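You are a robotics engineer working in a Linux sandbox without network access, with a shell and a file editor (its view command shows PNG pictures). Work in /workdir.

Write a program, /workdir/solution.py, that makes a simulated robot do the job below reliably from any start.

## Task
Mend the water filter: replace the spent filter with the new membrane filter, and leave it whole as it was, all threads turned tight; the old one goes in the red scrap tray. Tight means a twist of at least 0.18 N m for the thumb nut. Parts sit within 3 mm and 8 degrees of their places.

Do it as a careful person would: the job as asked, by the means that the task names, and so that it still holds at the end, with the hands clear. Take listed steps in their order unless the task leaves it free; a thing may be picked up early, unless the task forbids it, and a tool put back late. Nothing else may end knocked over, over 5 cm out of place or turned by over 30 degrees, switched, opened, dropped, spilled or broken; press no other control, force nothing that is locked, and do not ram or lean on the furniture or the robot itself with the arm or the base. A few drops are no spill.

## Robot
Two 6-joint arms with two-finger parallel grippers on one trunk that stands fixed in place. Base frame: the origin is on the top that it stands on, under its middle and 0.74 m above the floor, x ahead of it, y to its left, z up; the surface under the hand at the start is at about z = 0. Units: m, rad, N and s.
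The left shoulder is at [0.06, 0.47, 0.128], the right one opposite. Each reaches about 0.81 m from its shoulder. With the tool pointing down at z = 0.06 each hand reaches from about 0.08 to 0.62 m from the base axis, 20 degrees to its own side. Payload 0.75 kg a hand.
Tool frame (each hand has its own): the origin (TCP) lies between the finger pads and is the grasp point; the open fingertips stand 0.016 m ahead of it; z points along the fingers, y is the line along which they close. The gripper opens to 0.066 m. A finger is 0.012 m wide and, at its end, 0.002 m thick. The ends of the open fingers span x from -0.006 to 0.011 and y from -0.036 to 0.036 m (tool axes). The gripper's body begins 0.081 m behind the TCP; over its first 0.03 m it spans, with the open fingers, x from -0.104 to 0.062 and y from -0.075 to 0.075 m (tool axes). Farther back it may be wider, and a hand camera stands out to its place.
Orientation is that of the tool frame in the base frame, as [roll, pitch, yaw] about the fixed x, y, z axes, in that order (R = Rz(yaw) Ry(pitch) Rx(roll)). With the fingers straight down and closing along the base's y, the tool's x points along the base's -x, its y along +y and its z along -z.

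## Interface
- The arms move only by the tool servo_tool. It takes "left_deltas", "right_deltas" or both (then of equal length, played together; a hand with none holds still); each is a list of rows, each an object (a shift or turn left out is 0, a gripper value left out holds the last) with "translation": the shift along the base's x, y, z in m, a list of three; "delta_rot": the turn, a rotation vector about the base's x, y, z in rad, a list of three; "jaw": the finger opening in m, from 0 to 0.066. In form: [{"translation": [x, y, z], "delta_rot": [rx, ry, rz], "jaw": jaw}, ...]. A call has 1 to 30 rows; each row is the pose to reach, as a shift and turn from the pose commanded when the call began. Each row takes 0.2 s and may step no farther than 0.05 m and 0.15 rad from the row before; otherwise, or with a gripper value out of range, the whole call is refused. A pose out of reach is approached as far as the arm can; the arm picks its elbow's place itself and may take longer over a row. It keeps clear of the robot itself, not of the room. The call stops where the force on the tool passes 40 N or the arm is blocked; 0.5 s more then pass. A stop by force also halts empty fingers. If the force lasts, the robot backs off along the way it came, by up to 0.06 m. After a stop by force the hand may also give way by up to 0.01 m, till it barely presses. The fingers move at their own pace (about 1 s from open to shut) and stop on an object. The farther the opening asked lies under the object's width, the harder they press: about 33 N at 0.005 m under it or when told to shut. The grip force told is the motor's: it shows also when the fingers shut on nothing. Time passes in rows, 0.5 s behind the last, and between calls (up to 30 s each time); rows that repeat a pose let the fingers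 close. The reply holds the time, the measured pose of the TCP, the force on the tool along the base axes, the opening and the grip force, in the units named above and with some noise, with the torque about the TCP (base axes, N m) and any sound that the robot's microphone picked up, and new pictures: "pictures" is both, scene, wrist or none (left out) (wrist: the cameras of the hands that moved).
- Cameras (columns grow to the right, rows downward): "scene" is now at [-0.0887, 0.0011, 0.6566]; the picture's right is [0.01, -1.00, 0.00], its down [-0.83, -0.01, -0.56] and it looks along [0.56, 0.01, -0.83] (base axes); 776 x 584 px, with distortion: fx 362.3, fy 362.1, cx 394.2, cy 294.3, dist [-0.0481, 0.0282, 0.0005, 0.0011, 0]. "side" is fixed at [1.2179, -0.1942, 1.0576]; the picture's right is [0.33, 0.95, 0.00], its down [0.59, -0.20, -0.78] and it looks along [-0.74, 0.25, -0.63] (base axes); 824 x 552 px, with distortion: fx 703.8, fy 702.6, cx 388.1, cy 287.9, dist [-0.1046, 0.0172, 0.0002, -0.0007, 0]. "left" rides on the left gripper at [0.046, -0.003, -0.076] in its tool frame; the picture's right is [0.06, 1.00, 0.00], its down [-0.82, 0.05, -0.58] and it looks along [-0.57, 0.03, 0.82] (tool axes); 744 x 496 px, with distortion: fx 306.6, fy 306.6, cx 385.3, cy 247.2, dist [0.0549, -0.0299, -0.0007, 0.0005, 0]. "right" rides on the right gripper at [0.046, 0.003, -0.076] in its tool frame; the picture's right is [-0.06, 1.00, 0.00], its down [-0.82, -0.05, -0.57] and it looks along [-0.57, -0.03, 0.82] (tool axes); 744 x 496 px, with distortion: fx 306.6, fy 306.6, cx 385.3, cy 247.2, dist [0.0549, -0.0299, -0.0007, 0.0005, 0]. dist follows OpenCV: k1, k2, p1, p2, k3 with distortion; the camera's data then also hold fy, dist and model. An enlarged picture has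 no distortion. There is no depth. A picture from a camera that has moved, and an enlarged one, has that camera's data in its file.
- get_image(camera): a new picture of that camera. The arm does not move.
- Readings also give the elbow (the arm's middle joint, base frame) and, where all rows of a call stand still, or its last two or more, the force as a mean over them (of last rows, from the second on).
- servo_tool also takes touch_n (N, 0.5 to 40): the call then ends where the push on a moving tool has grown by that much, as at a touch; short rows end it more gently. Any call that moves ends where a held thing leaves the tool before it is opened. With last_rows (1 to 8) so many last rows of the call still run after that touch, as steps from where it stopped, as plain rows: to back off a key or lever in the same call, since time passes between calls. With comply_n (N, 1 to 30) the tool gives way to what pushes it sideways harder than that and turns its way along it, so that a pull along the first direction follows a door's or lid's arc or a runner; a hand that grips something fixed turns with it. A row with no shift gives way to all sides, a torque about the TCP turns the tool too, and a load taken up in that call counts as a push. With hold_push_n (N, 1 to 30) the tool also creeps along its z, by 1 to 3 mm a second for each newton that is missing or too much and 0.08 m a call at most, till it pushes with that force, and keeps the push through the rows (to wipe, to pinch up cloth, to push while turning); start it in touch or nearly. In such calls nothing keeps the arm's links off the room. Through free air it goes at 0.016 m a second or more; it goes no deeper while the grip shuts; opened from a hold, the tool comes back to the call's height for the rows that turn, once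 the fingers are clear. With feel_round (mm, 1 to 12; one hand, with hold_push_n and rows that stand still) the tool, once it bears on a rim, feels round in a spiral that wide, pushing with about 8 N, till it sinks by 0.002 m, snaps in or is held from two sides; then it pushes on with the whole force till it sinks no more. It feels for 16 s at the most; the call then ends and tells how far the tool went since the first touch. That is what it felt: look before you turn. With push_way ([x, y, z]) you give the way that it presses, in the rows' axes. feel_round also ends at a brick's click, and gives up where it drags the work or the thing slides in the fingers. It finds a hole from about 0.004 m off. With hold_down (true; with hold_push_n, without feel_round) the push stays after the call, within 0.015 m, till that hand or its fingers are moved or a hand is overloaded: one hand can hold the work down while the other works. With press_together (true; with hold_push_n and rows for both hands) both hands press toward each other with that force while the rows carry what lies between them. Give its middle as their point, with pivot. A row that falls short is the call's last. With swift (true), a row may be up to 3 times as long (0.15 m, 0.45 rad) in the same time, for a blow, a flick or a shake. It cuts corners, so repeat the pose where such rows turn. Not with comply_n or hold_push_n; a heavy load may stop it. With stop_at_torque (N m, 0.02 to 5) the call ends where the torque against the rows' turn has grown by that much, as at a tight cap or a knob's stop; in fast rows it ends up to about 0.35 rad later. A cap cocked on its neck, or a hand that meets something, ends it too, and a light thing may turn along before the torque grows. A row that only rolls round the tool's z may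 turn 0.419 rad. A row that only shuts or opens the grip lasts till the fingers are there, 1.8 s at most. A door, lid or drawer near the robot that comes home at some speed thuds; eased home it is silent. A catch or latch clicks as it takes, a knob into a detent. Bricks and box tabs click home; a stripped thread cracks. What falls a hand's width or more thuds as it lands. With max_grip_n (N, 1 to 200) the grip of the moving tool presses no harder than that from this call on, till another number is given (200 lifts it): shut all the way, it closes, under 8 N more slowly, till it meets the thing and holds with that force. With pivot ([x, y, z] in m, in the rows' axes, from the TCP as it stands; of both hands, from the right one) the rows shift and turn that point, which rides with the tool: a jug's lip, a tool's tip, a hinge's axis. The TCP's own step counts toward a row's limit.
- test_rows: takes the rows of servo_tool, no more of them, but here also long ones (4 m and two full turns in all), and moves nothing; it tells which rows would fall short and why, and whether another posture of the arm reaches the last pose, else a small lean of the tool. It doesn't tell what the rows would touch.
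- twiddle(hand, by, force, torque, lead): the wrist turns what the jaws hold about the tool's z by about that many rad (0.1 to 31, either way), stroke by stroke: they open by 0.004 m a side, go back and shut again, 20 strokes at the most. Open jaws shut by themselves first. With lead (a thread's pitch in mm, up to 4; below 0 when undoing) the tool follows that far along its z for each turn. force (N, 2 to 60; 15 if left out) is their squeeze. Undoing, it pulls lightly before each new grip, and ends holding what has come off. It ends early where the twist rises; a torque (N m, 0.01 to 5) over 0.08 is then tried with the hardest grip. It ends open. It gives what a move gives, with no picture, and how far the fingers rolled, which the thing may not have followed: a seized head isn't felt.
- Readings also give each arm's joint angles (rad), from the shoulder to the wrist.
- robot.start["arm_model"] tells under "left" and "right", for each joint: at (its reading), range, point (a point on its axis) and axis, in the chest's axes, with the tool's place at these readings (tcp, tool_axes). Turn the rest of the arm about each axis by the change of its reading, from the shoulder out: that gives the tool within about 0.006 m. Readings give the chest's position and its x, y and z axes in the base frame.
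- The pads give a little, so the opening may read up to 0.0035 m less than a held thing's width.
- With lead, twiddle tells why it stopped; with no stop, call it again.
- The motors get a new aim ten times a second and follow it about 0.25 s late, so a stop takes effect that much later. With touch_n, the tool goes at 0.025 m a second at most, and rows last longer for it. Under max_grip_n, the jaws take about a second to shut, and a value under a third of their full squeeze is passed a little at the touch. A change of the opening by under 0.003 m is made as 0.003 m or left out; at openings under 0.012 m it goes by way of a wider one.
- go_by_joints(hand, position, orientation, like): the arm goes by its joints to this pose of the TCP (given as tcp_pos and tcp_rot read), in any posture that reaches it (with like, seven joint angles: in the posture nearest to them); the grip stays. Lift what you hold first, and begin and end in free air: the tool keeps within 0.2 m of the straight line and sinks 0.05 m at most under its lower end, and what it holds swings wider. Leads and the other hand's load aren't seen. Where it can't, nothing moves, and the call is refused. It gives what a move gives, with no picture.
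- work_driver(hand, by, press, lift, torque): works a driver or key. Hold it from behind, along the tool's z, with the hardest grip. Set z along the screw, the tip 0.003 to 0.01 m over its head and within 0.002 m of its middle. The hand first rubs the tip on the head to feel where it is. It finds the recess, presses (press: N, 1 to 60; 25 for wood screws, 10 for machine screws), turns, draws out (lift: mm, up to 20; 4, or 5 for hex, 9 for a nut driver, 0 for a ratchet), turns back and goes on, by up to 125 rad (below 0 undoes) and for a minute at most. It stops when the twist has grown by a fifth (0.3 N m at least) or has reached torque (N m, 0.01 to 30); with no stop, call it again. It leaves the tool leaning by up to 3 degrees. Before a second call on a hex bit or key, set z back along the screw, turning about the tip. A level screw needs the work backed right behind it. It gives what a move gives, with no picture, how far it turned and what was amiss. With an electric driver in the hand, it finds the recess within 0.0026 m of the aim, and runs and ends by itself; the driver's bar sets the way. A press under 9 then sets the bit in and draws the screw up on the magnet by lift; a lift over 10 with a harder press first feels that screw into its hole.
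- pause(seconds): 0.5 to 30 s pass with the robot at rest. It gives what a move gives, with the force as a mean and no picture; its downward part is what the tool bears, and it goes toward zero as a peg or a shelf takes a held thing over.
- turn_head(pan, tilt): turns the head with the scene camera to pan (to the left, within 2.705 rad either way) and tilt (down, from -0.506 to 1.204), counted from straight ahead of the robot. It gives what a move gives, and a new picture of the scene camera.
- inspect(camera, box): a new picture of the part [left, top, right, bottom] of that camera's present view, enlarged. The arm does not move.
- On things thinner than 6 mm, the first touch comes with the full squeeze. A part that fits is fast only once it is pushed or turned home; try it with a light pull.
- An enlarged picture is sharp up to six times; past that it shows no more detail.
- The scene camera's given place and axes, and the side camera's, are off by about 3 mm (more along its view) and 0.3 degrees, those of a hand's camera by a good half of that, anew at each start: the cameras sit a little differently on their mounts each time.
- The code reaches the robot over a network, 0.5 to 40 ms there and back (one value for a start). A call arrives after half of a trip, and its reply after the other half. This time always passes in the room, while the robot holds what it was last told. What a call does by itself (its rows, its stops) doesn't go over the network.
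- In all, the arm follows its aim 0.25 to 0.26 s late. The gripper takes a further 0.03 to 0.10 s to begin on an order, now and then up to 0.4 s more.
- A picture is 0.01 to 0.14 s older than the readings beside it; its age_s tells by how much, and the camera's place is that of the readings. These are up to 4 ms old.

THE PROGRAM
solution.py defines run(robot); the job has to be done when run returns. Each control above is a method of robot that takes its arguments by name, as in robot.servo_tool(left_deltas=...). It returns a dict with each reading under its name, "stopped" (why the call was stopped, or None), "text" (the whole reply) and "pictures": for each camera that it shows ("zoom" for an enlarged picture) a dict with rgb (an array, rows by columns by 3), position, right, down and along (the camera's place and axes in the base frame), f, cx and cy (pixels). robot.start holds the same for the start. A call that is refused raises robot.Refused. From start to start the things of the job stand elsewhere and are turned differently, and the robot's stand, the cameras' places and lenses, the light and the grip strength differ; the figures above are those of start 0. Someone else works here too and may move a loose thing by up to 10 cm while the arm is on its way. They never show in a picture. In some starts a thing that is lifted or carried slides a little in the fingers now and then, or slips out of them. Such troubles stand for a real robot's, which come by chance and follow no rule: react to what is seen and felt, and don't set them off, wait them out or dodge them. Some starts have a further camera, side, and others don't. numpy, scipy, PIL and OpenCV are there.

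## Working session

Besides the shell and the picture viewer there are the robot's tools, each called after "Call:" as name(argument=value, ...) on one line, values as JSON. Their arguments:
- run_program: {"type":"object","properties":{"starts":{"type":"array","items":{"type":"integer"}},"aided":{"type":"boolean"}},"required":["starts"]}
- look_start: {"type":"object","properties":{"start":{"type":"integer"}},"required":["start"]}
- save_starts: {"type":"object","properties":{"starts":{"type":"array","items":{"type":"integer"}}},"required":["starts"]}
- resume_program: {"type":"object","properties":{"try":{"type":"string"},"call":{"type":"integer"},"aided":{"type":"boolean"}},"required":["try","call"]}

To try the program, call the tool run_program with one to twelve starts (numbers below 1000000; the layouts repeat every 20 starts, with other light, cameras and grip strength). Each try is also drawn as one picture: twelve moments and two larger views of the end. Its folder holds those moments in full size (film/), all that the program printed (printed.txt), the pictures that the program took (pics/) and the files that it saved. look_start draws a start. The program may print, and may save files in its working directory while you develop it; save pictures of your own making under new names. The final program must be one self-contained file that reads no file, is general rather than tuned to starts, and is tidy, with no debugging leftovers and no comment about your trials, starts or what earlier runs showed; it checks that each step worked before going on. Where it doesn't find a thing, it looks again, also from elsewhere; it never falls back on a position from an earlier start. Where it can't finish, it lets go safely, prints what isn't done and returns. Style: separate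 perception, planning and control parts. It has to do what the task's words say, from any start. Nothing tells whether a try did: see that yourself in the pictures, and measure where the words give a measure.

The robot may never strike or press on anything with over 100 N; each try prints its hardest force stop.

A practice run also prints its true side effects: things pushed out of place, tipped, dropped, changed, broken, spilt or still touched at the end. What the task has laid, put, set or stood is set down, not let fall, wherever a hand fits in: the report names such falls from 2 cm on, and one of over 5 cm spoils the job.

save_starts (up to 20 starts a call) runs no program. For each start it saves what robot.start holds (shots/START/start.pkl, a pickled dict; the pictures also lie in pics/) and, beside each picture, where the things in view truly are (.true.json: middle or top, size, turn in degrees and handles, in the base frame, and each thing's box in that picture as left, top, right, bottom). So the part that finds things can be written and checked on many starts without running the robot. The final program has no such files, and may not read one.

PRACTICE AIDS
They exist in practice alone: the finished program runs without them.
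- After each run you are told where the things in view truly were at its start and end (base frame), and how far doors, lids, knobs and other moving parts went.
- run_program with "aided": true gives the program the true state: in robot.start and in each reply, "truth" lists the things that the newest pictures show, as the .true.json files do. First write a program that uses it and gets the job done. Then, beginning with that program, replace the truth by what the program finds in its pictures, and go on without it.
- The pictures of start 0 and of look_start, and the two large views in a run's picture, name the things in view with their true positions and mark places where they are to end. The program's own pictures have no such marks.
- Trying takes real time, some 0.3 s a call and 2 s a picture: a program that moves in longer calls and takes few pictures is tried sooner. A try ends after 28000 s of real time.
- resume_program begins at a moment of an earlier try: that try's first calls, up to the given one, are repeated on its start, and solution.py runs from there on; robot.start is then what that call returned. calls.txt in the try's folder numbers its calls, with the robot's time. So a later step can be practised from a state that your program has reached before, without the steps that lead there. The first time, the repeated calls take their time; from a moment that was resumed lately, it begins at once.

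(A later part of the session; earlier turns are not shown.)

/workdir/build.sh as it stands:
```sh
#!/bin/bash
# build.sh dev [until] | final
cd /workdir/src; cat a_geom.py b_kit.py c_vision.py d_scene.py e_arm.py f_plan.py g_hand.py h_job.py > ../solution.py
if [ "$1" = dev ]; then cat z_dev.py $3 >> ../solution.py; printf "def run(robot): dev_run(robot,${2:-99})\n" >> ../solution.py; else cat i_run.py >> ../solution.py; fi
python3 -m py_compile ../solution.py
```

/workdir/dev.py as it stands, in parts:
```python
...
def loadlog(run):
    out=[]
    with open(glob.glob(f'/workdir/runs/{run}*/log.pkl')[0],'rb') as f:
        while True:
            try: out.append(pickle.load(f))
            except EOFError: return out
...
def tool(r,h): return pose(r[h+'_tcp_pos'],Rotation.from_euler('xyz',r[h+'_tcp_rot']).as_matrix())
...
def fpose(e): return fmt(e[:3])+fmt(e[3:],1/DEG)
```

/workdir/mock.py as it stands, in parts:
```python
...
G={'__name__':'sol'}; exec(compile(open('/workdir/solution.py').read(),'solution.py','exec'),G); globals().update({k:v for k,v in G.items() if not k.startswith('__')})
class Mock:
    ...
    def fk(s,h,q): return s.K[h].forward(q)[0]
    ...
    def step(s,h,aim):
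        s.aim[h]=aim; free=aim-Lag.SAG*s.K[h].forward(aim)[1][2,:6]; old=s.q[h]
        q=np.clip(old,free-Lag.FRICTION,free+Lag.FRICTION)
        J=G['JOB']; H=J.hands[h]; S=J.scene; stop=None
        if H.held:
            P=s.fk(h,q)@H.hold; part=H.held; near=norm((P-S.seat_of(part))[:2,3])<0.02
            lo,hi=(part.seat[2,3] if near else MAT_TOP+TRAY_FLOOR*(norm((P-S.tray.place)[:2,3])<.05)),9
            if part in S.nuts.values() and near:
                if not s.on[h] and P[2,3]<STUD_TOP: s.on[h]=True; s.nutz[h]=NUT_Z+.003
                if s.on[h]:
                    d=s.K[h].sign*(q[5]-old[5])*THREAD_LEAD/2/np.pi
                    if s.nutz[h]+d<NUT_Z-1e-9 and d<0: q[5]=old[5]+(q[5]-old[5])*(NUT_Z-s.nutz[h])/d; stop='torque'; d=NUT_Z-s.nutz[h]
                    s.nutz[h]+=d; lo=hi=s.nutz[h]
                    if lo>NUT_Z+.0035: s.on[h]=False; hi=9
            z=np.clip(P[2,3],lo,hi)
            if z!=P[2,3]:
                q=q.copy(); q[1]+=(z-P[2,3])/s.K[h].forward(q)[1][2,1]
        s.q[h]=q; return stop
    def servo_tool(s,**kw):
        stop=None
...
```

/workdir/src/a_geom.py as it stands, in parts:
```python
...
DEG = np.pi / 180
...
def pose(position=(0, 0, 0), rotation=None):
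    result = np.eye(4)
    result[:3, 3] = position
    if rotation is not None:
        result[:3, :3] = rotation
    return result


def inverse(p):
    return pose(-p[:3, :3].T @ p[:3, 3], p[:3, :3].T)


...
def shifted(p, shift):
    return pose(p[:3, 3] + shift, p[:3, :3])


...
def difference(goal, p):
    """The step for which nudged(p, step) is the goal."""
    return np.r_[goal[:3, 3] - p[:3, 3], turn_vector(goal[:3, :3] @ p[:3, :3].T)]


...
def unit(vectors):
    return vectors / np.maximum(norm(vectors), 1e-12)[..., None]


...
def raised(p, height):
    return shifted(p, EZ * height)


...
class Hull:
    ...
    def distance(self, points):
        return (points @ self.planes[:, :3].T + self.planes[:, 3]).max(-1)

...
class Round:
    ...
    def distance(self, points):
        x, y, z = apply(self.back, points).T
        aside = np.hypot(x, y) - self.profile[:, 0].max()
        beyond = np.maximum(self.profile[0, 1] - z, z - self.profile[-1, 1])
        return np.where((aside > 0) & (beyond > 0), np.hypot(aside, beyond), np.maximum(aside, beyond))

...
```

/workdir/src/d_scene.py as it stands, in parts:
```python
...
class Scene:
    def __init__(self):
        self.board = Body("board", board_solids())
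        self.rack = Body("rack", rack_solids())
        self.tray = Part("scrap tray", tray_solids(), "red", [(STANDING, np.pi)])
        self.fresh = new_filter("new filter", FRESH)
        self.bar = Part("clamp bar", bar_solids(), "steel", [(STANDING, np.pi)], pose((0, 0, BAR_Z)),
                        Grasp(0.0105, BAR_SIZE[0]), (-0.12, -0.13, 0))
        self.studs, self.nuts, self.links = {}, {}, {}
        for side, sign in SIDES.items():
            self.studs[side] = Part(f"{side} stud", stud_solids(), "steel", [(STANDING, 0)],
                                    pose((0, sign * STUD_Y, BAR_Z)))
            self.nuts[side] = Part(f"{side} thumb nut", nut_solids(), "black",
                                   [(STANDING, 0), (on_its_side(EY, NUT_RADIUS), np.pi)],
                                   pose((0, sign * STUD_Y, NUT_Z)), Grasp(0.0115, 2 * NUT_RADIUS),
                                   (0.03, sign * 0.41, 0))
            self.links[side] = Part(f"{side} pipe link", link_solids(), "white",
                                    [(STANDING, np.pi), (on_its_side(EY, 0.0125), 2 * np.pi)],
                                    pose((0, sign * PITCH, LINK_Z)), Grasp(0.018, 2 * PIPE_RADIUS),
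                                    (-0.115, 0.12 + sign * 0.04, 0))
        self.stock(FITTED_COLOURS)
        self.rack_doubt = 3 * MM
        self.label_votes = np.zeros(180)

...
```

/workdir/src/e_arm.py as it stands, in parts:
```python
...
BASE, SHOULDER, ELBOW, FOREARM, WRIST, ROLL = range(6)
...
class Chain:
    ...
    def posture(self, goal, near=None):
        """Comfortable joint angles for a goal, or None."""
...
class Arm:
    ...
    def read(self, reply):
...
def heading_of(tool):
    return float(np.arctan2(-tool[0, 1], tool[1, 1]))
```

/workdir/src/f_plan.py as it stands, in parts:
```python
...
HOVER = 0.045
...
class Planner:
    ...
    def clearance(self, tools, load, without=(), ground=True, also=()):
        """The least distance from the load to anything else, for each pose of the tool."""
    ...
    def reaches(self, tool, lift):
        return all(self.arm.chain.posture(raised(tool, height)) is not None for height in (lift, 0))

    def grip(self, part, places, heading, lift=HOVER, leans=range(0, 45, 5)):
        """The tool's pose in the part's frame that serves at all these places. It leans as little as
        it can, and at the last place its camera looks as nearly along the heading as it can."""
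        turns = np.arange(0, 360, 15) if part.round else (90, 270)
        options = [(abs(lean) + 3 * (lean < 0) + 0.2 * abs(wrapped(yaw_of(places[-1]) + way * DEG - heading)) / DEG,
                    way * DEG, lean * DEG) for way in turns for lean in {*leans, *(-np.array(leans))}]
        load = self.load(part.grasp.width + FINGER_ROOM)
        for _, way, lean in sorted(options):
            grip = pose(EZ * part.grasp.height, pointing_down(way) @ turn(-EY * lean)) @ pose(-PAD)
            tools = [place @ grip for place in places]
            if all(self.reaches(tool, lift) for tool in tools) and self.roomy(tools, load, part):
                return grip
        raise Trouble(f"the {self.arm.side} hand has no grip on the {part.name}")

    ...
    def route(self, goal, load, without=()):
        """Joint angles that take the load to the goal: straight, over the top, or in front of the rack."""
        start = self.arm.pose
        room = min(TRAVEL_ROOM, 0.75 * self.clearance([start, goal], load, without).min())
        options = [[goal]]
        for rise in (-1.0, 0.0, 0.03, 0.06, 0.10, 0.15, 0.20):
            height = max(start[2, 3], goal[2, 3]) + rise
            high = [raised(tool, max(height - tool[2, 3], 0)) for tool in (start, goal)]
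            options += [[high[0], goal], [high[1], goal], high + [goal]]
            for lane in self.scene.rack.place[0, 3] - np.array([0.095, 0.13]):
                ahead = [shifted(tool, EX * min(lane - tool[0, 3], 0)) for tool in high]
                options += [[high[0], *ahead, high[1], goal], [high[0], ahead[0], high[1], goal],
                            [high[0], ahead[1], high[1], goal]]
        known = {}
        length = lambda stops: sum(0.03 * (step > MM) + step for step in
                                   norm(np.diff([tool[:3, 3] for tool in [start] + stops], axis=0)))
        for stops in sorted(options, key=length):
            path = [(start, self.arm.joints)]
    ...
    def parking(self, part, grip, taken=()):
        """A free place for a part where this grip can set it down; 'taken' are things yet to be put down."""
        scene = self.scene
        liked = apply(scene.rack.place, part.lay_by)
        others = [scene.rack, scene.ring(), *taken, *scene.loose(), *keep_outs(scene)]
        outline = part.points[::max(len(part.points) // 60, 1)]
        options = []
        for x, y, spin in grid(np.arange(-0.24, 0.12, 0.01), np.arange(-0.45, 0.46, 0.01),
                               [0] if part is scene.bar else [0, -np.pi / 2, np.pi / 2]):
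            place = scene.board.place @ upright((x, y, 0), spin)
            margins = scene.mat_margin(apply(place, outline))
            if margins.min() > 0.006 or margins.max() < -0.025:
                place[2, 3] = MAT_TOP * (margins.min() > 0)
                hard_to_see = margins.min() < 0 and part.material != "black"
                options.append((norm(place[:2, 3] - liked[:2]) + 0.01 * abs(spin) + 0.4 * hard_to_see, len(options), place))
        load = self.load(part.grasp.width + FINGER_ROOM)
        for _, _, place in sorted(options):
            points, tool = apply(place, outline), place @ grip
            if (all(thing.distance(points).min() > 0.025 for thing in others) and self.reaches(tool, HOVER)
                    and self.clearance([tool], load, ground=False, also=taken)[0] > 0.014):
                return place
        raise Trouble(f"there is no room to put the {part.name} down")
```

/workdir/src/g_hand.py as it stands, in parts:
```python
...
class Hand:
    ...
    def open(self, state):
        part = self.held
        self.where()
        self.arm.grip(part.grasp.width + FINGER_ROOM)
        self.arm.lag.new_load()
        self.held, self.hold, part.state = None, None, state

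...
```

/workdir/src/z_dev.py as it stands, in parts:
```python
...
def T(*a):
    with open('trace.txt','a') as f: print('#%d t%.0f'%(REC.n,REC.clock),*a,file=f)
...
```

```bash
cd /workdir; export OMP_NUM_THREADS=1; python3 - <<'E'
p='src/d_scene.py'; s=open(p).read()
s=s.replace("(-0.12, -0.13, 0))","(-0.12, -0.035, 0))").replace("(-0.115, 0.12 + sign * 0.04, 0))","(-0.13, sign * 0.23 - 0.035, 0))"); open(p,'w').write(s)
p='src/f_plan.py'; s=open(p).read()
s=s.replace("thing.distance(points).min() > 0.025 for thing in others) and self.reaches(tool, HOVER)","thing.distance(points).min() > 0.018 for thing in others) and self.reaches(tool, 2 * HOVER)")
s=s.replace("high = [raised(tool, max(height - tool[2, 3], 0)) for tool in (start, goal)]","high = [self.within_reach(raised(tool, max(height - tool[2, 3], 0))) for tool in (start, goal)]")
s=s.replace('''    def grip(self, part''','''    def within_reach(self, tool):
        """The pose, drawn towards the shoulder as far as is needed to reach it."""
        inwards = unit((self.arm.chain.points[BASE] - tool[:3, 3]) * (1, 1, 0))
        nearer = (shifted(tool, inwards * distance) for distance in np.arange(0, 0.12, 0.015))
        return next((trial for trial in nearer if self.arm.chain.posture(trial) is not None), tool)

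    def grip(self, part''')
open(p,'w').write(s)
p='mock.py'; s=open(p).read()
s=s.replace('''                q=q.copy(); q[1]+=''','''                q=q.copy()
                if abs((s.fk(h,old)@H.hold)[2,3]-z)<3e-4: q[:5]=old[:5]; P=s.fk(h,q)@H.hold
                q[1]+=''')
open(p,'w').write(s)
E
./build.sh dev; (python3 mock.py 0 1 8 16 > v/o1.txt & python3 mock.py 4 11 17 19 > v/o2.txt; wait); cat v/o1.txt v/o2.txt; for n in 00 01 04 08 11 16 17 19; do echo $n $(grep -E " go " /tmp/mock_start9000$n/trace.txt | sed -n '4p;7p;9p;12p;14p' | sed 's/.* go \(\[[^]]*\]\).*/\1/'); done
```

```text
calls 591 clock 799.1000000000256 real 20
0 pictures 116
calls 673 clock 910.8000000000425 real 20
1 pictures 133
calls 603 clock 810.7000000000271 real 23
8 pictures 116
calls 597 clock 804.7000000000266 real 22
16 pictures 116
calls 650 clock 868.7000000000357 real 26
4 pictures 125
FAILED 6 put the spent filter in the scrap tray Trouble('the left hand has no free way to [0.261 0.261 0.205]')
calls 431 clock 592.2000000000003 real 15
11 pictures 87
calls 592 clock 806.8000000000271 real 22
17 pictures 116
calls 621 clock 845.900000000033 real 22
19 pictures 122
00 [-129.8 -267.1 80.8] [-149.6 188.0 80.8] [30.5 410.3 65.5] [30.2 -409.6 65.5] [-119.6 -37.7 73.2]
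01 [-129.8 -267.2 80.9] [-149.5 188.0 80.7] [30.6 410.2 65.5] [30.2 -409.8 65.5] [-119.7 -37.0 72.9]
04 [-209.4 -207.7 71.9] [-209.6 208.0 72.0] [30.5 409.7 65.4] [30.6 -410.2 65.4] [-119.5 -27.5 73.0]
08 [-129.5 -257.6 80.8] [-209.0 197.5 71.8] [31.3 409.8 65.4] [30.5 -410.4 65.5] [-119.2 -28.2 73.2]
11 [-130.8 -266.9 81.1] [-149.0 188.3 80.8] [31.8 410.1 65.5] [28.7 -409.9 65.5] [-119.9 -36.8 72.9]
16 [-129.3 -258.1 80.8] [-210.5 196.8 71.8] [29.0 410.0 65.4] [31.3 -410.1 65.5] [-119.8 -28.6 73.1]
17 [-130.6 -267.0 80.8] [-149.9 188.2 80.8] [30.5 410.3 65.5] [29.2 -409.7 65.5] [-120.2 -37.6 73.2]
19 [-131.1 -257.2 80.6] [-209.5 198.2 71.8] [31.2 409.8 65.4] [28.5 -410.2 65.5] [-120.3 -27.9 73.2]
```

```bash
cd /workdir; export OMP_NUM_THREADS=1; cat > t14.py <<'E'
import sys; n=int(sys.argv[1]); sys.argv=['x']
exec(open('mock.py').read())
os.chdir('/tmp/mock_start900000'); m=Mock(n); G['dev_run'](m,7); J=G['JOB']; S=J.scene; H=J.hands['left']; P=H.planner
load=P.load(H.arm.width,H.held,H.hold); T0=H.arm.pose; print(T0.round(3))
for dx in (0,-.05,-.095,-.13):
    print(dx,[ (round(P.clearance([shifted(T0,(dx,dy,0))],load[:1])[0],3),round(P.clearance([shifted(T0,(dx,dy,0))],load[1:])[0],3)) for dy in np.arange(0,.31,.05)])
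E
python3 t14.py 11 | sed 's/np.float64//g'
```

```text
FAILED 6 put the spent filter in the scrap tray Trouble('the left hand has no free way to [0.261 0.261 0.205]')
calls 431 clock 592.2000000000003 real 13
[[-0.489  0.868  0.087  0.27 ]
 [ 0.855  0.497 -0.151 -0.038]
 [-0.174  0.    -0.985  0.21 ]
 [ 0.     0.     0.     1.   ]]
0 [((0.04), (0.015)), ((0.018), (-0.019)), ((0.018), (-0.022)), ((0.021), (-0.023)), ((0.02), (-0.012)), ((0.054), (0.019)), ((0.055), (0.019))]
-0.05 [((0.052), (0.02)), ((0.039), (0.005)), ((0.044), (0.009)), ((0.037), (0.008)), ((0.036), (0.021)), ((0.075), (0.019)), ((0.09), (0.019))]
-0.095 [((0.008), (0.036)), ((0.029), (0.036)), ((0.054), (0.036)), ((0.063), (0.037)), ((0.067), (0.027)), ((0.103), (0.019)), ((0.075), (0.019))]
-0.13 [((-0.026), (0.045)), ((-0.001), (0.041)), ((0.024), (0.045)), ((0.049), (0.022)), ((0.074), (0.02)), ((0.095), (0.019)), ((0.065), (0.019))]
```

```bash
cd /workdir; export OMP_NUM_THREADS=1; sed -i 's/np.array(\[0.095, 0.13\])/np.array([0.072, 0.10, 0.13])/' src/f_plan.py; ./build.sh dev; python3 mock.py 11
```

```text
calls 671 clock 910.1000000000429 real 19
11 pictures 134
```

Call:
run_program(starts=[0,4,1,8], aided=true)

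```text
start 0: the program ran to its end; ended at 246 s after 196 calls; force stops 0; side effects: filter nut0 is still touched; picture: runs/007_start0/film.png
truly, at the start (base frame, m): sediment filter middle [0.32, 0.09, 0.098], turned -90.0 degrees; carbon filter middle [0.32, 0.027, 0.098], turned -90.0 degrees; new membrane filter middle [0.31, -0.265, 0.084], turned -90.0 degrees; polishing filter middle [0.32, -0.099, 0.098], turned -90.0 degrees; clamp bar middle [0.32, -0.005, 0.153], turned -90.0 degrees; thumb nut middle [0.32, 0.145, 0.166], turned -90.0 degrees; pipe link middle [0.32, 0.058, 0.175], turned -90.0 degrees; thumb nut middle [0.32, -0.155, 0.166], turned -90.0 degrees; pipe link middle [0.32, -0.068, 0.175], turned -90.0 degrees; spent filter middle [0.32, -0.036, 0.098], turned -90.0 degrees; filter scrap top [0.31, 0.263, 0.013], turned -90.0 degrees; filter rack middle [0.32, -0.005, 0.093], turned -90.0 degrees; blue kit board middle [0.31, -0.005, 0.012], turned -90.0 degrees; red scrap tray middle [0.31, 0.263, 0.027], turned -90.0 degrees; filter leaflet middle [0.583, 0.344, 0.133], turned -91.0 degrees
truly, at the end (base frame, m): sediment filter middle [0.321, 0.089, 0.098], turned -90.0 degrees; carbon filter middle [0.321, 0.026, 0.098], turned -90.0 degrees; new membrane filter middle [0.31, -0.265, 0.084], turned -90.0 degrees; polishing filter middle [0.32, -0.1, 0.098], turned -90.0 degrees; clamp bar middle [0.321, -0.005, 0.153], turned -90.0 degrees; thumb nut middle [0.349, 0.404, 0.014], turned -57.0 degrees; pipe link middle [0.112, 0.194, 0.017], turned -90.0 degrees; thumb nut middle [0.32, -0.155, 0.166], turned -90.0 degrees; pipe link middle [0.19, -0.266, 0.026], turned -90.0 degrees; spent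 filter middle [0.32, -0.037, 0.098], turned -90.0 degrees; filter scrap top [0.31, 0.263, 0.013], turned -90.0 degrees; red scrap tray middle [0.31, 0.263, 0.027], turned -90.0 degrees; filter leaflet middle [0.583, 0.344, 0.133], turned -91.0 degrees; filter rack middle [0.321, -0.005, 0.093], turned -90.0 degrees; blue kit board middle [0.31, -0.005, 0.012], turned -90.0 degrees
FAILED 3 unscrew the left thumb nut Trouble("the left hand's camera does not show the work")
calls 196 clock 245.6 real 1112

start 4: the program ran to its end; ended at 281 s after 232 calls; force stops 0; side effects: filter nut0 is still touched; picture: runs/007_start4/film.png
truly, at the start (base frame, m): sediment filter middle [0.32, 0.04, 0.098], turned -90.0 degrees; carbon filter middle [0.32, -0.023, 0.098], turned -90.0 degrees; new membrane filter middle [0.31, -0.315, 0.084], turned -90.0 degrees; polishing filter middle [0.32, -0.149, 0.098], turned -90.0 degrees; clamp bar middle [0.32, -0.055, 0.153], turned -90.0 degrees; thumb nut middle [0.32, 0.095, 0.166], turned -90.0 degrees; pipe link middle [0.32, 0.008, 0.175], turned -90.0 degrees; thumb nut middle [0.32, -0.205, 0.166], turned -90.0 degrees; pipe link middle [0.32, -0.118, 0.175], turned -90.0 degrees; spent filter middle [0.32, -0.086, 0.098], turned -90.0 degrees; filter scrap top [0.31, 0.213, 0.013], turned -90.0 degrees; filter rack middle [0.32, -0.055, 0.093], turned -90.0 degrees; red scrap tray middle [0.31, 0.213, 0.027], turned -90.0 degrees; blue kit board middle [0.31, -0.055, 0.012], turned -90.0 degrees; filter leaflet middle [0.575, 0.299, 0.133], turned -88.0 degrees
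truly, at the end (base frame, m): sediment filter middle [0.326, 0.039, 0.098], turned -91.0 degrees; carbon filter middle [0.324, -0.024, 0.098], turned -91.0 degrees; new membrane filter middle [0.31, -0.315, 0.084], turned -90.0 degrees; polishing filter middle [0.322, -0.15, 0.098], turned -91.0 degrees; clamp bar middle [0.324, -0.055, 0.153], turned -91.0 degrees; thumb nut middle [0.359, 0.354, 0.011], turned -46.0 degrees; pipe link middle [0.111, 0.164, 0.017], turned -90.0 degrees; thumb nut middle [0.321, -0.205, 0.166], turned -91.0 degrees; pipe link middle [0.111, -0.266, 0.017], turned -89.0 degrees; spent filter middle [0.323, -0.087, 0.098], turned -91.0 degrees; filter scrap top [0.31, 0.213, 0.013], turned -90.0 degrees; red scrap tray middle [0.31, 0.213, 0.027], turned -90.0 degrees; filter leaflet middle [0.575, 0.299, 0.133], turned -88.0 degrees; filter rack middle [0.324, -0.055, 0.093], turned -91.0 degrees; blue kit board middle [0.31, -0.055, 0.012], turned -90.0 degrees
FAILED 3 unscrew the left thumb nut Trouble("the left hand's camera does not show the work")
calls 232 clock 280.4 real 1208

start 1: the program ran to its end; ended at 242 s after 189 calls; force stops 0; side effects: filter nut0 is still touched; picture: runs/007_start1/film.png
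truly, at the start (base frame, m): sediment filter middle [0.27, 0.09, 0.098], turned -90.0 degrees; carbon filter middle [0.27, 0.027, 0.098], turned -90.0 degrees; new membrane filter middle [0.26, -0.265, 0.084], turned -90.0 degrees; polishing filter middle [0.27, -0.099, 0.098], turned -90.0 degrees; clamp bar middle [0.27, -0.005, 0.153], turned -90.0 degrees; thumb nut middle [0.27, 0.145, 0.166], turned -90.0 degrees; pipe link middle [0.27, 0.058, 0.175], turned -90.0 degrees; thumb nut middle [0.27, -0.155, 0.166], turned -90.0 degrees; pipe link middle [0.27, -0.068, 0.175], turned -90.0 degrees; spent filter middle [0.27, -0.036, 0.098], turned -90.0 degrees; filter scrap top [0.26, 0.263, 0.013], turned -90.0 degrees; filter rack middle [0.27, -0.005, 0.093], turned -90.0 degrees; blue kit board middle [0.26, -0.005, 0.012], turned -90.0 degrees; red scrap tray middle [0.26, 0.263, 0.027], turned -90.0 degrees; filter leaflet middle [0.535, 0.318, 0.133], turned -91.0 degrees
truly, at the end (base frame, m): sediment filter middle [0.269, 0.09, 0.098], turned -90.0 degrees; carbon filter middle [0.269, 0.027, 0.098], turned -90.0 degrees; new membrane filter middle [0.26, -0.265, 0.084], turned -90.0 degrees; polishing filter middle [0.27, -0.099, 0.098], turned -90.0 degrees; clamp bar middle [0.269, -0.004, 0.153], turned -90.0 degrees; thumb nut middle [0.298, 0.403, 0.013], turned -44.0 degrees; pipe link middle [0.059, 0.182, 0.017], turned -90.0 degrees; thumb nut middle [0.27, -0.154, 0.166], turned -90.0 degrees; pipe link middle [0.138, -0.267, 0.026], turned -90.0 degrees; spent filter middle [0.269, -0.036, 0.098], turned -90.0 degrees; filter scrap top [0.26, 0.263, 0.013], turned -90.0 degrees; red scrap tray middle [0.26, 0.263, 0.027], turned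 -90.0 degrees; filter leaflet middle [0.535, 0.318, 0.133], turned -91.0 degrees; filter rack middle [0.269, -0.004, 0.093], turned -90.0 degrees; blue kit board middle [0.26, -0.005, 0.012], turned -90.0 degrees
FAILED 3 unscrew the left thumb nut Trouble("the left hand's camera does not show the work")
calls 189 clock 241.9 real 1136

start 8: the program ran to its end; ended at 260 s after 206 calls; force stops 0; side effects: none; picture: runs/007_start8/film.png
truly, at the start (base frame, m): sediment filter middle [0.32, 0.09, 0.098], turned -90.0 degrees; carbon filter middle [0.32, 0.027, 0.098], turned -90.0 degrees; new membrane filter middle [0.358, -0.29, 0.084], turned -23.0 degrees; polishing filter middle [0.32, -0.099, 0.098], turned -90.0 degrees; clamp bar middle [0.32, -0.005, 0.153], turned -90.0 degrees; thumb nut middle [0.32, 0.145, 0.166], turned -90.0 degrees; pipe link middle [0.32, 0.058, 0.175], turned -90.0 degrees; thumb nut middle [0.32, -0.155, 0.166], turned -90.0 degrees; pipe link middle [0.32, -0.068, 0.175], turned -90.0 degrees; spent filter middle [0.32, -0.036, 0.098], turned -90.0 degrees; filter scrap top [0.31, 0.263, 0.013], turned -90.0 degrees; filter rack middle [0.32, -0.005, 0.093], turned -90.0 degrees; blue kit board middle [0.31, -0.005, 0.012], turned -90.0 degrees; red scrap tray middle [0.31, 0.263, 0.027], turned -90.0 degrees; filter leaflet middle [0.581, 0.314, 0.133], turned -90.0 degrees
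truly, at the end (base frame, m): sediment filter middle [0.318, 0.089, 0.098], turned -89.0 degrees; carbon filter middle [0.319, 0.026, 0.098], turned -89.0 degrees; new membrane filter middle [0.358, -0.29, 0.084], turned -23.0 degrees; polishing filter middle [0.32, -0.1, 0.098], turned -89.0 degrees; clamp bar middle [0.319, -0.005, 0.153], turned -90.0 degrees; thumb nut middle [0.318, 0.145, 0.173], turned 0.0 degrees; pipe link middle [0.109, 0.196, 0.017], turned -90.0 degrees; thumb nut middle [0.32, -0.155, 0.166], turned -90.0 degrees; pipe link middle [0.192, -0.272, 0.026], turned -90.0 degrees; spent filter middle [0.319, -0.037, 0.098], turned -89.0 degrees; filter scrap top [0.31, 0.263, 0.013], turned -90.0 degrees; red scrap tray middle [0.31, 0.263, 0.027], turned -90.0 degrees; filter rack middle [0.319, -0.005, 0.093], turned -90.0 degrees; blue kit board middle [0.31, -0.005, 0.012], turned -90.0 degrees; filter leaflet middle [0.581, 0.314, 0.133], turned -90.0 degrees
FAILED 3 unscrew the left thumb nut Missing('the left thumb nut is not in the fingers')
calls 206 clock 260.2 real 1160
```

```bash
cd /workdir; cut -c1-230 runs/007_start0/trace.txt | head -150
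```

```text
#0 t0 ===== 0 look the kit over
#2 t0 l look True 0.81/734 corr [5.8 7.6 -0.4][1.0 1.3 2.5] |
#4 t5 l go [-84.8 372.4 301.9] miss [2.2 0.3 -1.9][0.1 0.4 0.1] q [ 0.54 -0.49  1.78 -0.01  1.81  0.49] lean 0
#5 t5 l look True 0.95/383 corr [5.3 -0.3 -0.9][0.0 0.2 0.1] |
#6 t5 r look True 0.82/711 corr [2.6 -5.3 1.4][0.4 3.7 -1.0] |
#8 t9 r go [-83.3 -367.3 302.9] miss [0.7 0.4 -2.9][-0.4 0.6 0.3] q [ 0.54 -0.49  1.79 -0.07  1.8   0.5 ] lean 1
#9 t9 r look True 0.89/375 corr [4.5 1.9 -0.4][0.0 0.1 -0.0] |
#11 t16 checkpoint 1
#11 t16 ===== 1 pull the right pipe link off
#12 t21 r go [-1.1 -60.7 229.5] miss [1.0 0.2 0.5][0.2 0.2 0.3] q [ 1.04  0.46  0.92 -0.07  1.74 -0.58] lean 0
#13 t21 r look True 0.97/767 corr [0.3 -0.3 0.3][0.2 0.1 0.0] | right pipe link err[0.2 0.7 0.0] z158.0 tilt 0.0/0 yaw -0.0/0 0.99/137;
#14 t22 r move [0.4 -59.4 209.8] miss [-0.2 -1.0 2.2][0.4 -0.2 0.0]
#15 t22 r look True 0.95/785 corr [-0.1 -0.1 0.1][0.0 0.0 0.0] | right pipe link err[0.2 1.0 0.0] z158.0 tilt 0.0/0 yaw -0.0/0 0.97/155;
#20 t27 r settle [-0.3 -0.2 2.4][0.5 -0.3 0.0] -> [-0.1 -0.4 1.1][0.2 -0.1 0.0]
#21 t29 r move [0.9 -59.4 180.1] miss [-0.8 -1.0 4.9][0.6 -0.3 0.0]
#27 t34 r settle [-0.8 -0.9 4.9][0.6 -0.3 0.0] -> [0.0 0.4 0.6][0.4 -0.2 0.0]
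#29 t36 r grip (0, 200.0) moved [-0.1 0.0 -1.6][-0.0 -0.0 -0.0] w 0.0108
#30 t37      !! servo_tool None pop
#30 t37 r push 4.0 moved [-0.3 -0.2 4.4][0.4 -0.4 0.1] [-0.3 -60.9 187.2] F [ 1.8  6.  -2.9] w 0.0108
#31 t38 r push 7.0 moved [-0.2 -0.8 10.7][1.1 -0.8 -0.1] [-0.6 -61.8 197.9] F [ 2.8  5.1 -5.3] w 0.0108
#32 t40 r move [-1.4 -61.8 216.6] miss [1.3 1.1 1.2][0.1 -0.1 -0.3]
#33 t40 r look True 0.97/404 corr [-0.1 0.1 0.2][0.0 0.0 0.0] | right pipe link err[-0.3 1.2 -0.3] z191.7 tilt 0.3/0 yaw 0.2/0 0.82/67; hold [-0.6 -0.0 0.1][0.0 -0.0 0.1]
#34 t45 r go [-128.9 -258.7 78.3] miss [-1.2 -0.9 0.6][-0.0 0.2 0.0] q [ 1.05 -0.23  2.35 -0.07  1.   -0.57] lean 0
#35 t45 r look True 0.96/199 corr [-0.6 -3.2 -0.5][-0.0 0.0 0.0] | right pipe link err[-0.4 -0.6 -0.4] z52.6 tilt 0.2/0 yaw 0.0/0 1.00/106; hold [-0.5 -0.1 0.2][0.1 0.1 0.0]
#36 t47 r move [-130.6 -260.0 37.4] miss [0.5 0.5 1.5][0.7 -0.3 0.4]
#37 t47 r look True 1.00/142 corr [0.1 -0.2 -0.2][0.0 0.0 0.0] | right pipe link err[0.0 -0.0 -0.1] z11.9 tilt 0.9/1 yaw -0.4/0 1.00/106; hold [-0.5 -0.1 0.2][0.2 0.1 0.0]
#38 t48 r settle [0.0 1.3 2.1][0.8 -0.4 0.3] -> [-0.0 -0.3 0.1][0.2 -0.0 -0.2]
#39 t49 r push -3.0 moved [-0.2 -0.1 -2.5][-0.4 0.1 -0.0] [-130.3 -259.3 36.4] F [-0.3 -2.4  2.2] w 0.0108
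#40 t50 r push -3.0 moved [-0.1 -0.3 -1.8][-0.2 0.1 -0.0] [-130.3 -259.6 34.6] F [0.5 1.7 5.8] w 0.0108
#42 t52 r grip (0.031,) moved [-0.0 0.0 -0.1][-0.0 -0.0 -0.0] w 0.0308
#43 t53 r move [-131.8 -259.3 80.3] miss [1.4 -0.2 -0.8][-0.1 0.1 0.0]
#44 t53 r look True 0.99/441 corr [-0.1 -0.3 -0.2][0.1 0.0 -0.0] | right pipe link err[-0.1 -0.0 0.0] z9.0 tilt 0.0/0 yaw 0.3/0 1.00/133;
#45 t54 checkpoint 2
#45 t54 ===== 2 pull the left pipe link off
#46 t59 r go [-81.9 -366.9 299.0] miss [-0.3 -1.1 1.0][0.2 -0.2 -0.0] q [ 0.56 -0.49  1.8  -0.07  1.81  0.5 ] lean 0
#47 t65 l go [-2.3 60.5 230.6] miss [2.4 0.0 -0.6][0.2 0.1 0.1] q [ 1.03  0.48  0.88 -0.01  1.75 -0.59] lean 0
#48 t65 l look True 0.90/705 corr [-2.0 3.5 0.6][0.2 0.1 -0.0] | left pipe link err[0.0 1.2 -0.0] z158.0 tilt 0.0/0 yaw -0.1/0 0.80/116;
#49 t66 l move [1.2 62.3 215.8] miss [-1.0 -1.7 -3.8][0.4 0.2 0.0]
#50 t66 l look True 0.88/680 corr [-0.0 0.0 -0.2][0.0 0.0 0.0] | left pipe link err[0.1 1.3 0.0] z158.0 tilt 0.0/0 yaw -0.0/0 0.79/127;
#52 t68 l settle [-2.8 0.6 -4.0][0.5 0.3 0.1] -> [-0.4 0.3 0.2][0.3 -0.0 0.1]
#53 t70 l move [-0.5 59.6 179.3] miss [0.8 1.0 5.7][-0.5 -0.4 0.0]
#59 t75 l settle [0.8 0.9 5.7][-0.5 -0.4 0.0] -> [-0.2 0.6 2.1][-0.3 -0.1 0.0]
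#61 t77 l grip (0, 200.0) moved [-2.0 -0.6 0.8][-0.1 0.4 -0.0] w 0.0112
#62 t79      !! servo_tool None pop
#62 t79 l push 4.0 moved [0.1 -0.4 6.2][-0.4 -0.3 -0.0] [-1.3 59.0 189.9] F [-1.1  2.6 -7.1] w 0.0112
#63 t80 l move [-1.3 59.4 216.8] miss [-0.2 0.0 1.9][-0.3 -0.1 0.1]
#64 t80 l look True 0.85/363 corr [0.0 0.1 -0.0][0.1 0.0 0.0] | left pipe link err[0.2 1.0 0.2] z191.2 tilt 0.6/0 yaw -0.2/0 0.81/79; hold [1.5 -0.0 0.3][-0.0 -0.8 0.1]
#65 t87 l go [-208.7 192.3 71.2] miss [-1.1 1.4 -0.3][0.3 0.1 -0.2] q [ 1.41 -0.07  2.2  -0.01  0.99 -0.21] lean 1
#66 t87 l look True 0.74/162 corr [0.4 0.4 -0.7][0.0 0.0 -0.0] | left pipe link err[0.3 1.4 -1.5] z44.5 tilt 0.5/0 yaw 0.3/0 0.92/97; hold [1.9 0.1 0.8][0.0 0.1 -0.1]
#67 t88 l move [-209.2 193.2 31.3] miss [-0.7 0.5 0.2][-0.2 0.1 0.4]
#68 t88 l look True 0.85/118 corr [0.5 -0.0 0.2][0.0 -0.0 -0.0] | left pipe link err[-0.4 0.8 -0.2] z5.8 tilt 0.2/0 yaw -0.6/-1 0.92/98; hold [1.8 -0.1 0.6][0.1 -0.2 0.1]
#70 t90 l settle [-2.6 2.3 -0.8][0.2 0.1 0.6] -> [-0.6 -0.5 0.7][-0.3 -0.1 0.2]
#71 t92 l push -3.0 moved [0.2 0.5 -2.5][0.4 0.2 -0.1] [-208.9 194.5 28.0] F [-0.3  3.6  2.3] w 0.011
#72 t93 l push -3.0 moved [-0.2 0.6 -1.5][0.3 0.0 -0.0] [-209.1 195.1 26.5] F [-0.4  5.1  5.9] w 0.011
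#74 t94 l grip (0.031,) moved [-0.2 -0.0 0.3][0.1 0.1 0.1] w 0.0312
#75 t96 l move [-209.6 194.7 73.3] miss [0.3 0.4 -1.5][0.5 -0.1 -0.1]
#76 t96 l look True 0.82/330 corr [-0.4 0.2 -0.2][0.1 0.0 -0.1] | left pipe link err[-0.1 0.8 0.0] z0.0 tilt 0.0/0 yaw -0.4/0 0.93/127;
#77 t97 checkpoint 3
#77 t97 ===== 3 unscrew the left thumb nut
#78 t102 l go [1.9 150.5 221.2] miss [-1.7 -0.5 1.5][-0.3 -0.3 -0.0] q [ 0.91  0.19  1.34 -0.01  1.59  0.86] lean 0
#79 t102 l look True 0.85/690 corr [0.1 -0.4 0.5][-0.2 -0.1 -0.0] | left thumb nut err[0.3 0.6 -0.4] z157.1 tilt 0.0/0 0.84/48;
#80 t104 l move [1.2 149.6 193.7] miss [-0.9 0.5 0.4][-0.1 -0.1 -0.0]
#81 t104 l look True 0.77/591 corr [0.1 -0.1 -0.2][0.0 -0.1 -0.0] | left thumb nut err[0.1 0.5 -0.4] z157.1 tilt 0.0/0 0.68/44;
#82 t105 l settle [-1.4 0.2 0.4][-0.0 0.0 0.1] -> [0.4 -0.4 0.6][-0.3 -0.4 0.0]
#83 t106 l move [0.1 149.1 178.9] miss [-0.0 0.8 -1.3][0.1 0.2 0.0]
#84 t107 l settle [-0.0 0.9 -1.3][0.1 0.2 0.0] -> [0.2 -0.3 0.1][-0.4 -0.0 -0.0]
#85 t110 l roll -2.90 at -2.889 moved [1.5 3.0 0.0] [1.3 153.3 177.5] Tz -0.02 w 0.0452
#86 t110 l look True 0.83/719 corr [0.1 -0.7 0.8][0.2 -0.3 0.3] | left thumb nut err[0.3 0.6 -0.3] z157.2 tilt 0.0/0 0.72/66;
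#86 t110 l settle [0.1 0.1 -0.3][-0.4 0.1 -0.0] -> [0.1 0.1 -0.3][-0.4 0.1 -0.0]
#88 t112 l grip (0, 200.0) moved [1.3 2.9 0.3][0.3 -0.1 0.2] w 0.0288
#89 t115 l roll 2.90 at 2.882 moved [0.7 -0.4 0.7] [1.8 152.4 179.1] Tz -0.05 w 0.0288
#90 t116 l push 5.0 moved [0.0 -0.0 0.1][-0.1 -0.0 0.1] [1.8 152.3 179.2] F [ 2.9 -4.8 -6. ] w 0.0288
#92 t118 l grip (0.045200000000000004,) moved [-0.0 -0.1 -0.1][0.0 -0.0 -0.0] w 0.0456
#93 t122 l roll -2.90 at -2.888 moved [-0.4 0.7 0.0] [1.4 152.9 179.1] Tz -0.01 w 0.0456
#94 t122 l look True 0.84/725 corr [0.1 -0.3 0.3][0.2 -0.2 0.2] | left thumb nut err[0.3 0.4 -0.1] z158.4 tilt 0.0/0 0.66/59;
#99 t126 l settle [-0.2 -0.2 -0.9][-0.4 0.3 0.0] -> [-0.2 -0.4 0.3][-0.1 0.2 -0.0]
#101 t128 l grip (0, 200.0) moved [1.5 2.3 -0.2][0.3 -0.1 0.2] w 0.0288
#102 t132 l roll 2.90 at 2.886 moved [0.3 -0.9 1.3] [1.7 151.7 179.7] Tz -0.04 w 0.0288
#103 t133 l push 5.0 moved [-0.0 0.0 0.1][-0.0 -0.0 0.3] [1.7 151.8 179.8] F [ 8.  -9.3 -1. ] w 0.0286
#105 t135 l grip (0.045200000000000004,) moved [-0.5 0.3 -0.1][0.0 0.2 -0.0] w 0.0456
#106 t139 l roll -2.90 at -2.897 moved [-0.6 0.6 0.3] [0.6 152.7 180.0] Tz 0.0 w 0.0456
#107 t139 l look True 0.84/723 corr [0.4 -0.2 0.4][0.1 -0.2 0.1] | left thumb nut err[0.3 0.5 0.0] z159.5 tilt 0.0/0 0.73/66;
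#107 t139 l settle [0.2 0.1 -0.6][0.1 0.0 -0.0] -> [0.2 0.1 -0.6][0.1 0.0 -0.0]
#109 t141 l grip (0, 200.0) moved [1.8 3.2 -0.2][0.3 -0.1 0.4] w 0.0286
#110 t144 l roll 2.90 at 2.892 moved [0.0 -0.4 1.2] [1.3 152.6 181.6] Tz -0.06 w 0.0286
#111 t146 l push 5.0 moved [-0.2 0.0 0.1][0.1 -0.1 0.2] [1.1 152.6 181.7] F [  5.9  -6.  -10.6] w 0.0286
#113 t147 l grip (0.045200000000000004,) moved [-0.3 -0.1 -0.2][0.0 0.1 -0.0] w 0.0456
#114 t151 l roll -2.90 at -2.886 moved [-0.6 0.4 0.1] [0.1 152.9 181.6] Tz 0.0 w 0.0456
#115 t151 l look True 0.84/723 corr [0.4 -0.3 0.3][0.1 -0.2 0.1] | left thumb nut err[0.2 0.4 0.2] z160.7 tilt 0.0/0 0.74/67;
#121 t157 l settle [0.5 0.0 -0.9][0.0 0.2 0.0] -> [0.9 0.3 2.2][-0.1 0.7 0.1]
#123 t158 l grip (0, 200.0) moved [2.7 3.1 -0.6][0.3 -0.2 0.4] w 0.0288
#124 t162 l roll 2.90 at 2.884 moved [0.3 -0.8 1.7] [1.4 152.0 180.2] Tz -0.06 w 0.0288
#125 t163 l push 5.0 moved [-0.0 0.0 0.1][0.0 0.0 0.2] [1.4 152.0 180.3] F [ 5.1 -6.7 -9.4] w 0.0288
#127 t165 l grip (0.045200000000000004,) moved [-0.3 -0.2 -0.2][-0.3 -0.0 -0.0] w 0.0448
#128 t169 l roll -2.90 at -2.892 moved [-0.9 0.5 -0.3] [0.2 152.3 179.7] Tz 0.02 w 0.0448
#129 t169 l look True 0.82/702 corr [0.2 -0.1 0.4][0.1 -0.1 0.0] | left thumb nut err[0.1 0.4 0.2] z161.7 tilt 0.0/0 0.66/59;
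#135 t175 l settle [0.2 0.7 1.7][0.4 1.0 0.0] -> [0.5 0.4 0.3][0.0 0.7 0.1]
#137 t176 l grip (0, 200.0) moved [2.4 3.2 0.3][0.4 -0.1 0.3] w 0.0288
#138 t180 l roll 2.90 at 2.885 moved [0.4 -0.6 1.3] [1.4 152.2 183.5] Tz -0.01 w 0.0288
#139 t181 l push 5.0 moved [-0.0 0.1 0.2][-0.1 0.1 -0.0] [1.4 152.3 183.6] F [  2.7  -4.7 -13.7] w 0.0288
#141 t183 l grip (0.045200000000000004,) moved [-1.1 0.6 0.0][0.1 0.2 0.0] w 0.0456
#142 t187 l roll -2.90 at -2.888 moved [-1.1 0.3 -0.3] [-0.7 153.2 183.3] Tz -0.03 w 0.0456
#143 t187 l look True 0.83/699 corr [0.3 -0.1 0.4][0.1 -0.1 0.1] | left thumb nut err[0.1 0.3 -0.6] z162.9 tilt 0.0/0 0.70/64;
#149 t192 l settle [0.9 -0.5 -0.4][0.0 0.3 0.0] -> [0.1 0.4 0.6][0.3 0.4 0.1]
#151 t194 l grip (0, 200.0) moved [3.4 2.4 0.2][0.2 -0.4 0.3] w 0.0286
#152 t198 l roll 2.90 at 2.892 moved [0.7 -1.4 1.5] [3.2 150.5 184.5] Tz -0.03 w 0.0286
#153 t199 l push 5.0 moved [0.0 0.0 0.2][0.0 -0.1 -0.0] [3.2 150.5 184.7] F [  5.1  -4.8 -10.2] w 0.0286
#155 t201 l grip (0.045200000000000004,) moved [0.2 -0.5 -0.2][-0.1 -0.0 0.1] w 0.0456
#156 t205 l roll -2.90 at -2.887 moved [-0.8 0.9 0.2] [2.6 150.9 184.7] Tz 0.01 w 0.0456
#157 t205 l look True 0.84/733 corr [-0.1 -0.3 0.0][0.1 -0.1 0.2] | left thumb nut err[-0.1 0.3 -0.7] z163.8 tilt 0.0/0 0.72/63;
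#163 t210 l settle [-1.1 2.1 -0.5][0.7 1.4 0.0] -> [0.8 0.0 -0.4][0.3 1.0 0.2]
#164 t210 l look True 0.82/706 corr [0.1 -0.1 0.2][-0.0 -0.0 -0.2] | left thumb nut err[0.2 0.4 -0.6] z163.9 tilt 0.0/0 0.69/61;
#170 t216 l settle [2.3 2.5 -0.6][0.5 0.9 0.0] -> [0.1 0.1 0.2][0.3 1.2 0.1]
#171 t216 l look True 0.84/731 corr [0.1 0.0 0.1][0.0 -0.0 -0.0] | left thumb nut err[0.3 0.5 -0.7] z163.8 tilt 0.0/0 0.71/62;
#177 t222 l settle [1.4 2.9 -0.2][0.4 1.1 0.0] -> [0.6 -0.3 -0.4][0.5 0.5 -0.0]
#178 t222 l look True 0.83/708 corr [0.1 -0.2 -0.0][0.0 -0.0 -0.0] | left thumb nut err[0.4 0.4 -0.5] z164.0 tilt 0.0/0 0.76/68;
#181 t224 l settle [2.2 2.5 -0.5][0.7 0.4 -0.0] -> [0.1 0.2 0.1][0.8 -0.0 -0.0]
#183 t226 l grip (0, 200.0) moved [3.0 2.2 0.7][0.2 -0.3 0.3] w 0.0288
#184 t230 l roll 2.90 at 2.895 moved [-0.9 -0.0 5.3] [1.6 152.0 190.4] Tz -0.02 w 0.0288
#185 t231 l push 5.0 moved [-0.5 0.1 6.7][-0.8 -0.6 0.1] [1.1 152.1 197.1] F [ 1.9 -1.6 -5.3] w 0.0288
#186 t233 l move [-1.4 150.0 222.0] miss [1.0 -0.0 -0.5][0.2 0.2 0.1]
#187 t233 l look True 0.98/555 corr [0.3 -0.0 0.3][-0.0 -0.1 -0.0] | left thumb nut err[1.0 0.5 -0.9] z200.6 tilt 0.3/1 0.79/52; hold [-0.3 0.1 0.6][-0.1 0.3 -0.0]
#189 t242 l go [28.2 410.6 65.7] miss [-1.1 -0.7 1.0][0.2 -0.3 -0.1] q [ 0.23 -0.06  2.21 -0.01  0.97  0.18] lean 1
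#190 t242 l look False 0.00/0 corr [0.0 0.0 0.0][0.0 0.0 0.0] | left thumb nut err[0.3 0.5 -1.5] z44.0 tilt 0.3/1 0.76/53; hold [-0.3 0.1 0.6][0.9 0.9 -144.9]
#191 t244 l move [26.4 409.1 26.0] miss [0.7 0.8 0.7][0.1 -0.3 -0.3]
#192 t244 l look False 0.00/0 corr [0.0 0.0 0.0][0.0 0.0 0.0] | left thumb nut err[0.6 -0.0 -1.1] z4.4 tilt 0.3/1 0.79/54; hold [-0.3 0.1 0.6][0.9 0.9 -144.9]
#192 t244 l settle [0.6 1.0 0.6][0.1 -0.3 -0.3] -> [0.6 1.0 0.6][0.1 -0.3 -0.3]
#193 t244 l look False 0.00/0 corr [0.0 0.0 0.0][0.0 0.0 0.0] | left thumb nut err[0.6 -0.0 -1.1] z4.4 tilt 0.3/1 0.81/55; hold [-0.3 0.1 0.6][0.9 0.9 -144.9]
#193 t244 l settle [0.6 1.0 0.6][0.1 -0.3 -0.3] -> [0.6 1.0 0.6][0.1 -0.3 -0.3]
#194 t244 l look False 0.00/0 corr [0.0 0.0 0.0][0.0 0.0 0.0] | left thumb nut err[0.5 -0.0 -1.2] z4.3 tilt 0.3/1 0.79/54; hold [-0.3 0.1 0.6][0.9 0.9 -144.9]
#195 t246 l settle [0.7 1.0 0.7][0.1 -0.3 -0.3] -> [0.6 0.7 0.0][0.0 -0.2 0.3]
#196 t246 l look False 0.00/0 corr [0.0 0.0 0.0][0.0 0.0 0.0] | left thumb nut err[0.8 0.6 -0.6] z4.9 tilt 0.2/1 0.79/54; hold [-0.3 0.1 0.6][0.9 0.9 -144.9]
#196 t246 l settle [0.4 0.4 0.1][0.1 -0.1 0.3] -> [0.4 0.4 0.1][0.1 -0.1 0.3]
#196 t246 Traceback (most recent call last):
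  File "solution.py", line 1876, in dev_run
    try: step(*args)
         ~~~~^^^^^^^
  File "solution.py", line 1659, in unscrew_nut
    self.park(hand)
    ~~~~~~~~~^^^^^^
  File "solution.py", line 1606, in park
    hand.set_down(hand.planner.parking(part, inverse(hand.hold), taken))
    ~~~~~~~~~~~~~^^^^^^^^^^^^^^^^^^^^^^^^^^^^^^^^^^^^^^^^^^^^^^^^^^^^^^^
  File "solution.py", line 1524, in set_down
    self.line_up(lambda: raised(place, 0.005), np.zeros(3), ROUGH)
    ~~~~~~~~~~~~^^^^^^^^^^^^^^^^^^^^^^^^^^^^^^^^^^^^^^^^^^^^^^^^^^
  File "solution.py", line 1516, in line_up
    self.steer(lambda: place() @ inverse(self.hold), apply(self.hold, point), within, *parts)
    ~~~~~~~~~~^^^^^^^^^^^^^^^^^^^^^^^^^^^^^^^^^^^^^^^^^^^^^^^^^^^^^^^^^^^^^^^^^^^^^^^^^^^^^^^
  File "solution.py", line 1465, in steer
```

```bash
cd /workdir; export OMP_NUM_THREADS=1; cat > t15.py <<'E'
from dev import *
for run in ('007_start0','007_start8'):
  L=loadlog(run); last=None; M0={}
  for n,tag,name,kw,r in L[:110]:
    if 'left_tcp_pos' in r: last=r
    if name=='get_image' and kw['camera']!='scene':
        h=kw['camera']; p=r['pictures'][h]; C=pose(p['position'],np.array([p['right'],p['down'],p['along']]).T); T=tool(last,h)
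        M0.setdefault(h,inverse(T)@C)
        if n%3==0 or n>80: print(n,h,'%.0f'%(heading_of(T)/DEG),fpose(difference(C,T@M0[h])),p.get('age_s'))
E
python3 t15.py
```

```text
6 right 0 [0.0 0.0 0.0][-0.0 0.0 -0.0] 0.053
9 right 1 [-0.0 0.0 0.0][-0.1 0.0 -0.0] 0.052
15 right 92 [-0.0 -0.3 -0.3][-0.2 0.0 0.1] 0.046
33 right 93 [-0.1 -0.4 -0.2][-0.2 0.1 -0.0] 0.05
48 left -93 [1.7 -1.9 -0.1][-0.1 -0.0 -0.0] 0.028
66 left -93 [1.4 -1.6 0.3][-0.1 -0.1 -0.0] 0.044
81 left -3 [0.2 0.1 0.2][-0.0 -0.0 -0.0] 0.043
86 left 142 [-1.2 -2.6 -0.3][-0.1 0.1 -0.1] 0.049
94 left 142 [-1.4 -2.4 0.4][-0.2 0.0 -0.2] 0.026
107 left 142 [-1.5 -2.3 0.2][-0.2 0.0 -0.1] 0.039
6 right 0 [0.0 0.0 0.0][0.0 -0.0 -0.0] 0.05
9 right -3 [-0.3 -0.1 -0.2][-0.0 -0.1 -0.0] 0.054
15 right 87 [0.4 -0.1 -0.2][0.0 -0.0 0.1] 0.039
27 right 89 [0.2 0.1 0.1][0.1 -0.1 0.0] 0.031
60 left -88 [0.9 1.2 -0.0][-0.0 -0.1 0.0] 0.03
72 left -88 [1.1 1.2 -0.1][-0.0 -0.0 0.0] 0.049
75 left 2 [-0.2 -0.7 -0.2][-0.0 -0.0 -0.0] 0.026
81 left 144 [2.3 -0.6 -0.0][-0.1 0.0 -0.2] 0.04
91 left 144 [2.1 -1.0 -0.3][0.0 -0.0 -0.2] 0.026
103 left 143 [2.2 -0.5 0.0][-0.0 0.0 -0.1] 0.038
107 left 143 [2.3 -0.9 -0.3][-0.0 -0.0 0.0] 0.052
```

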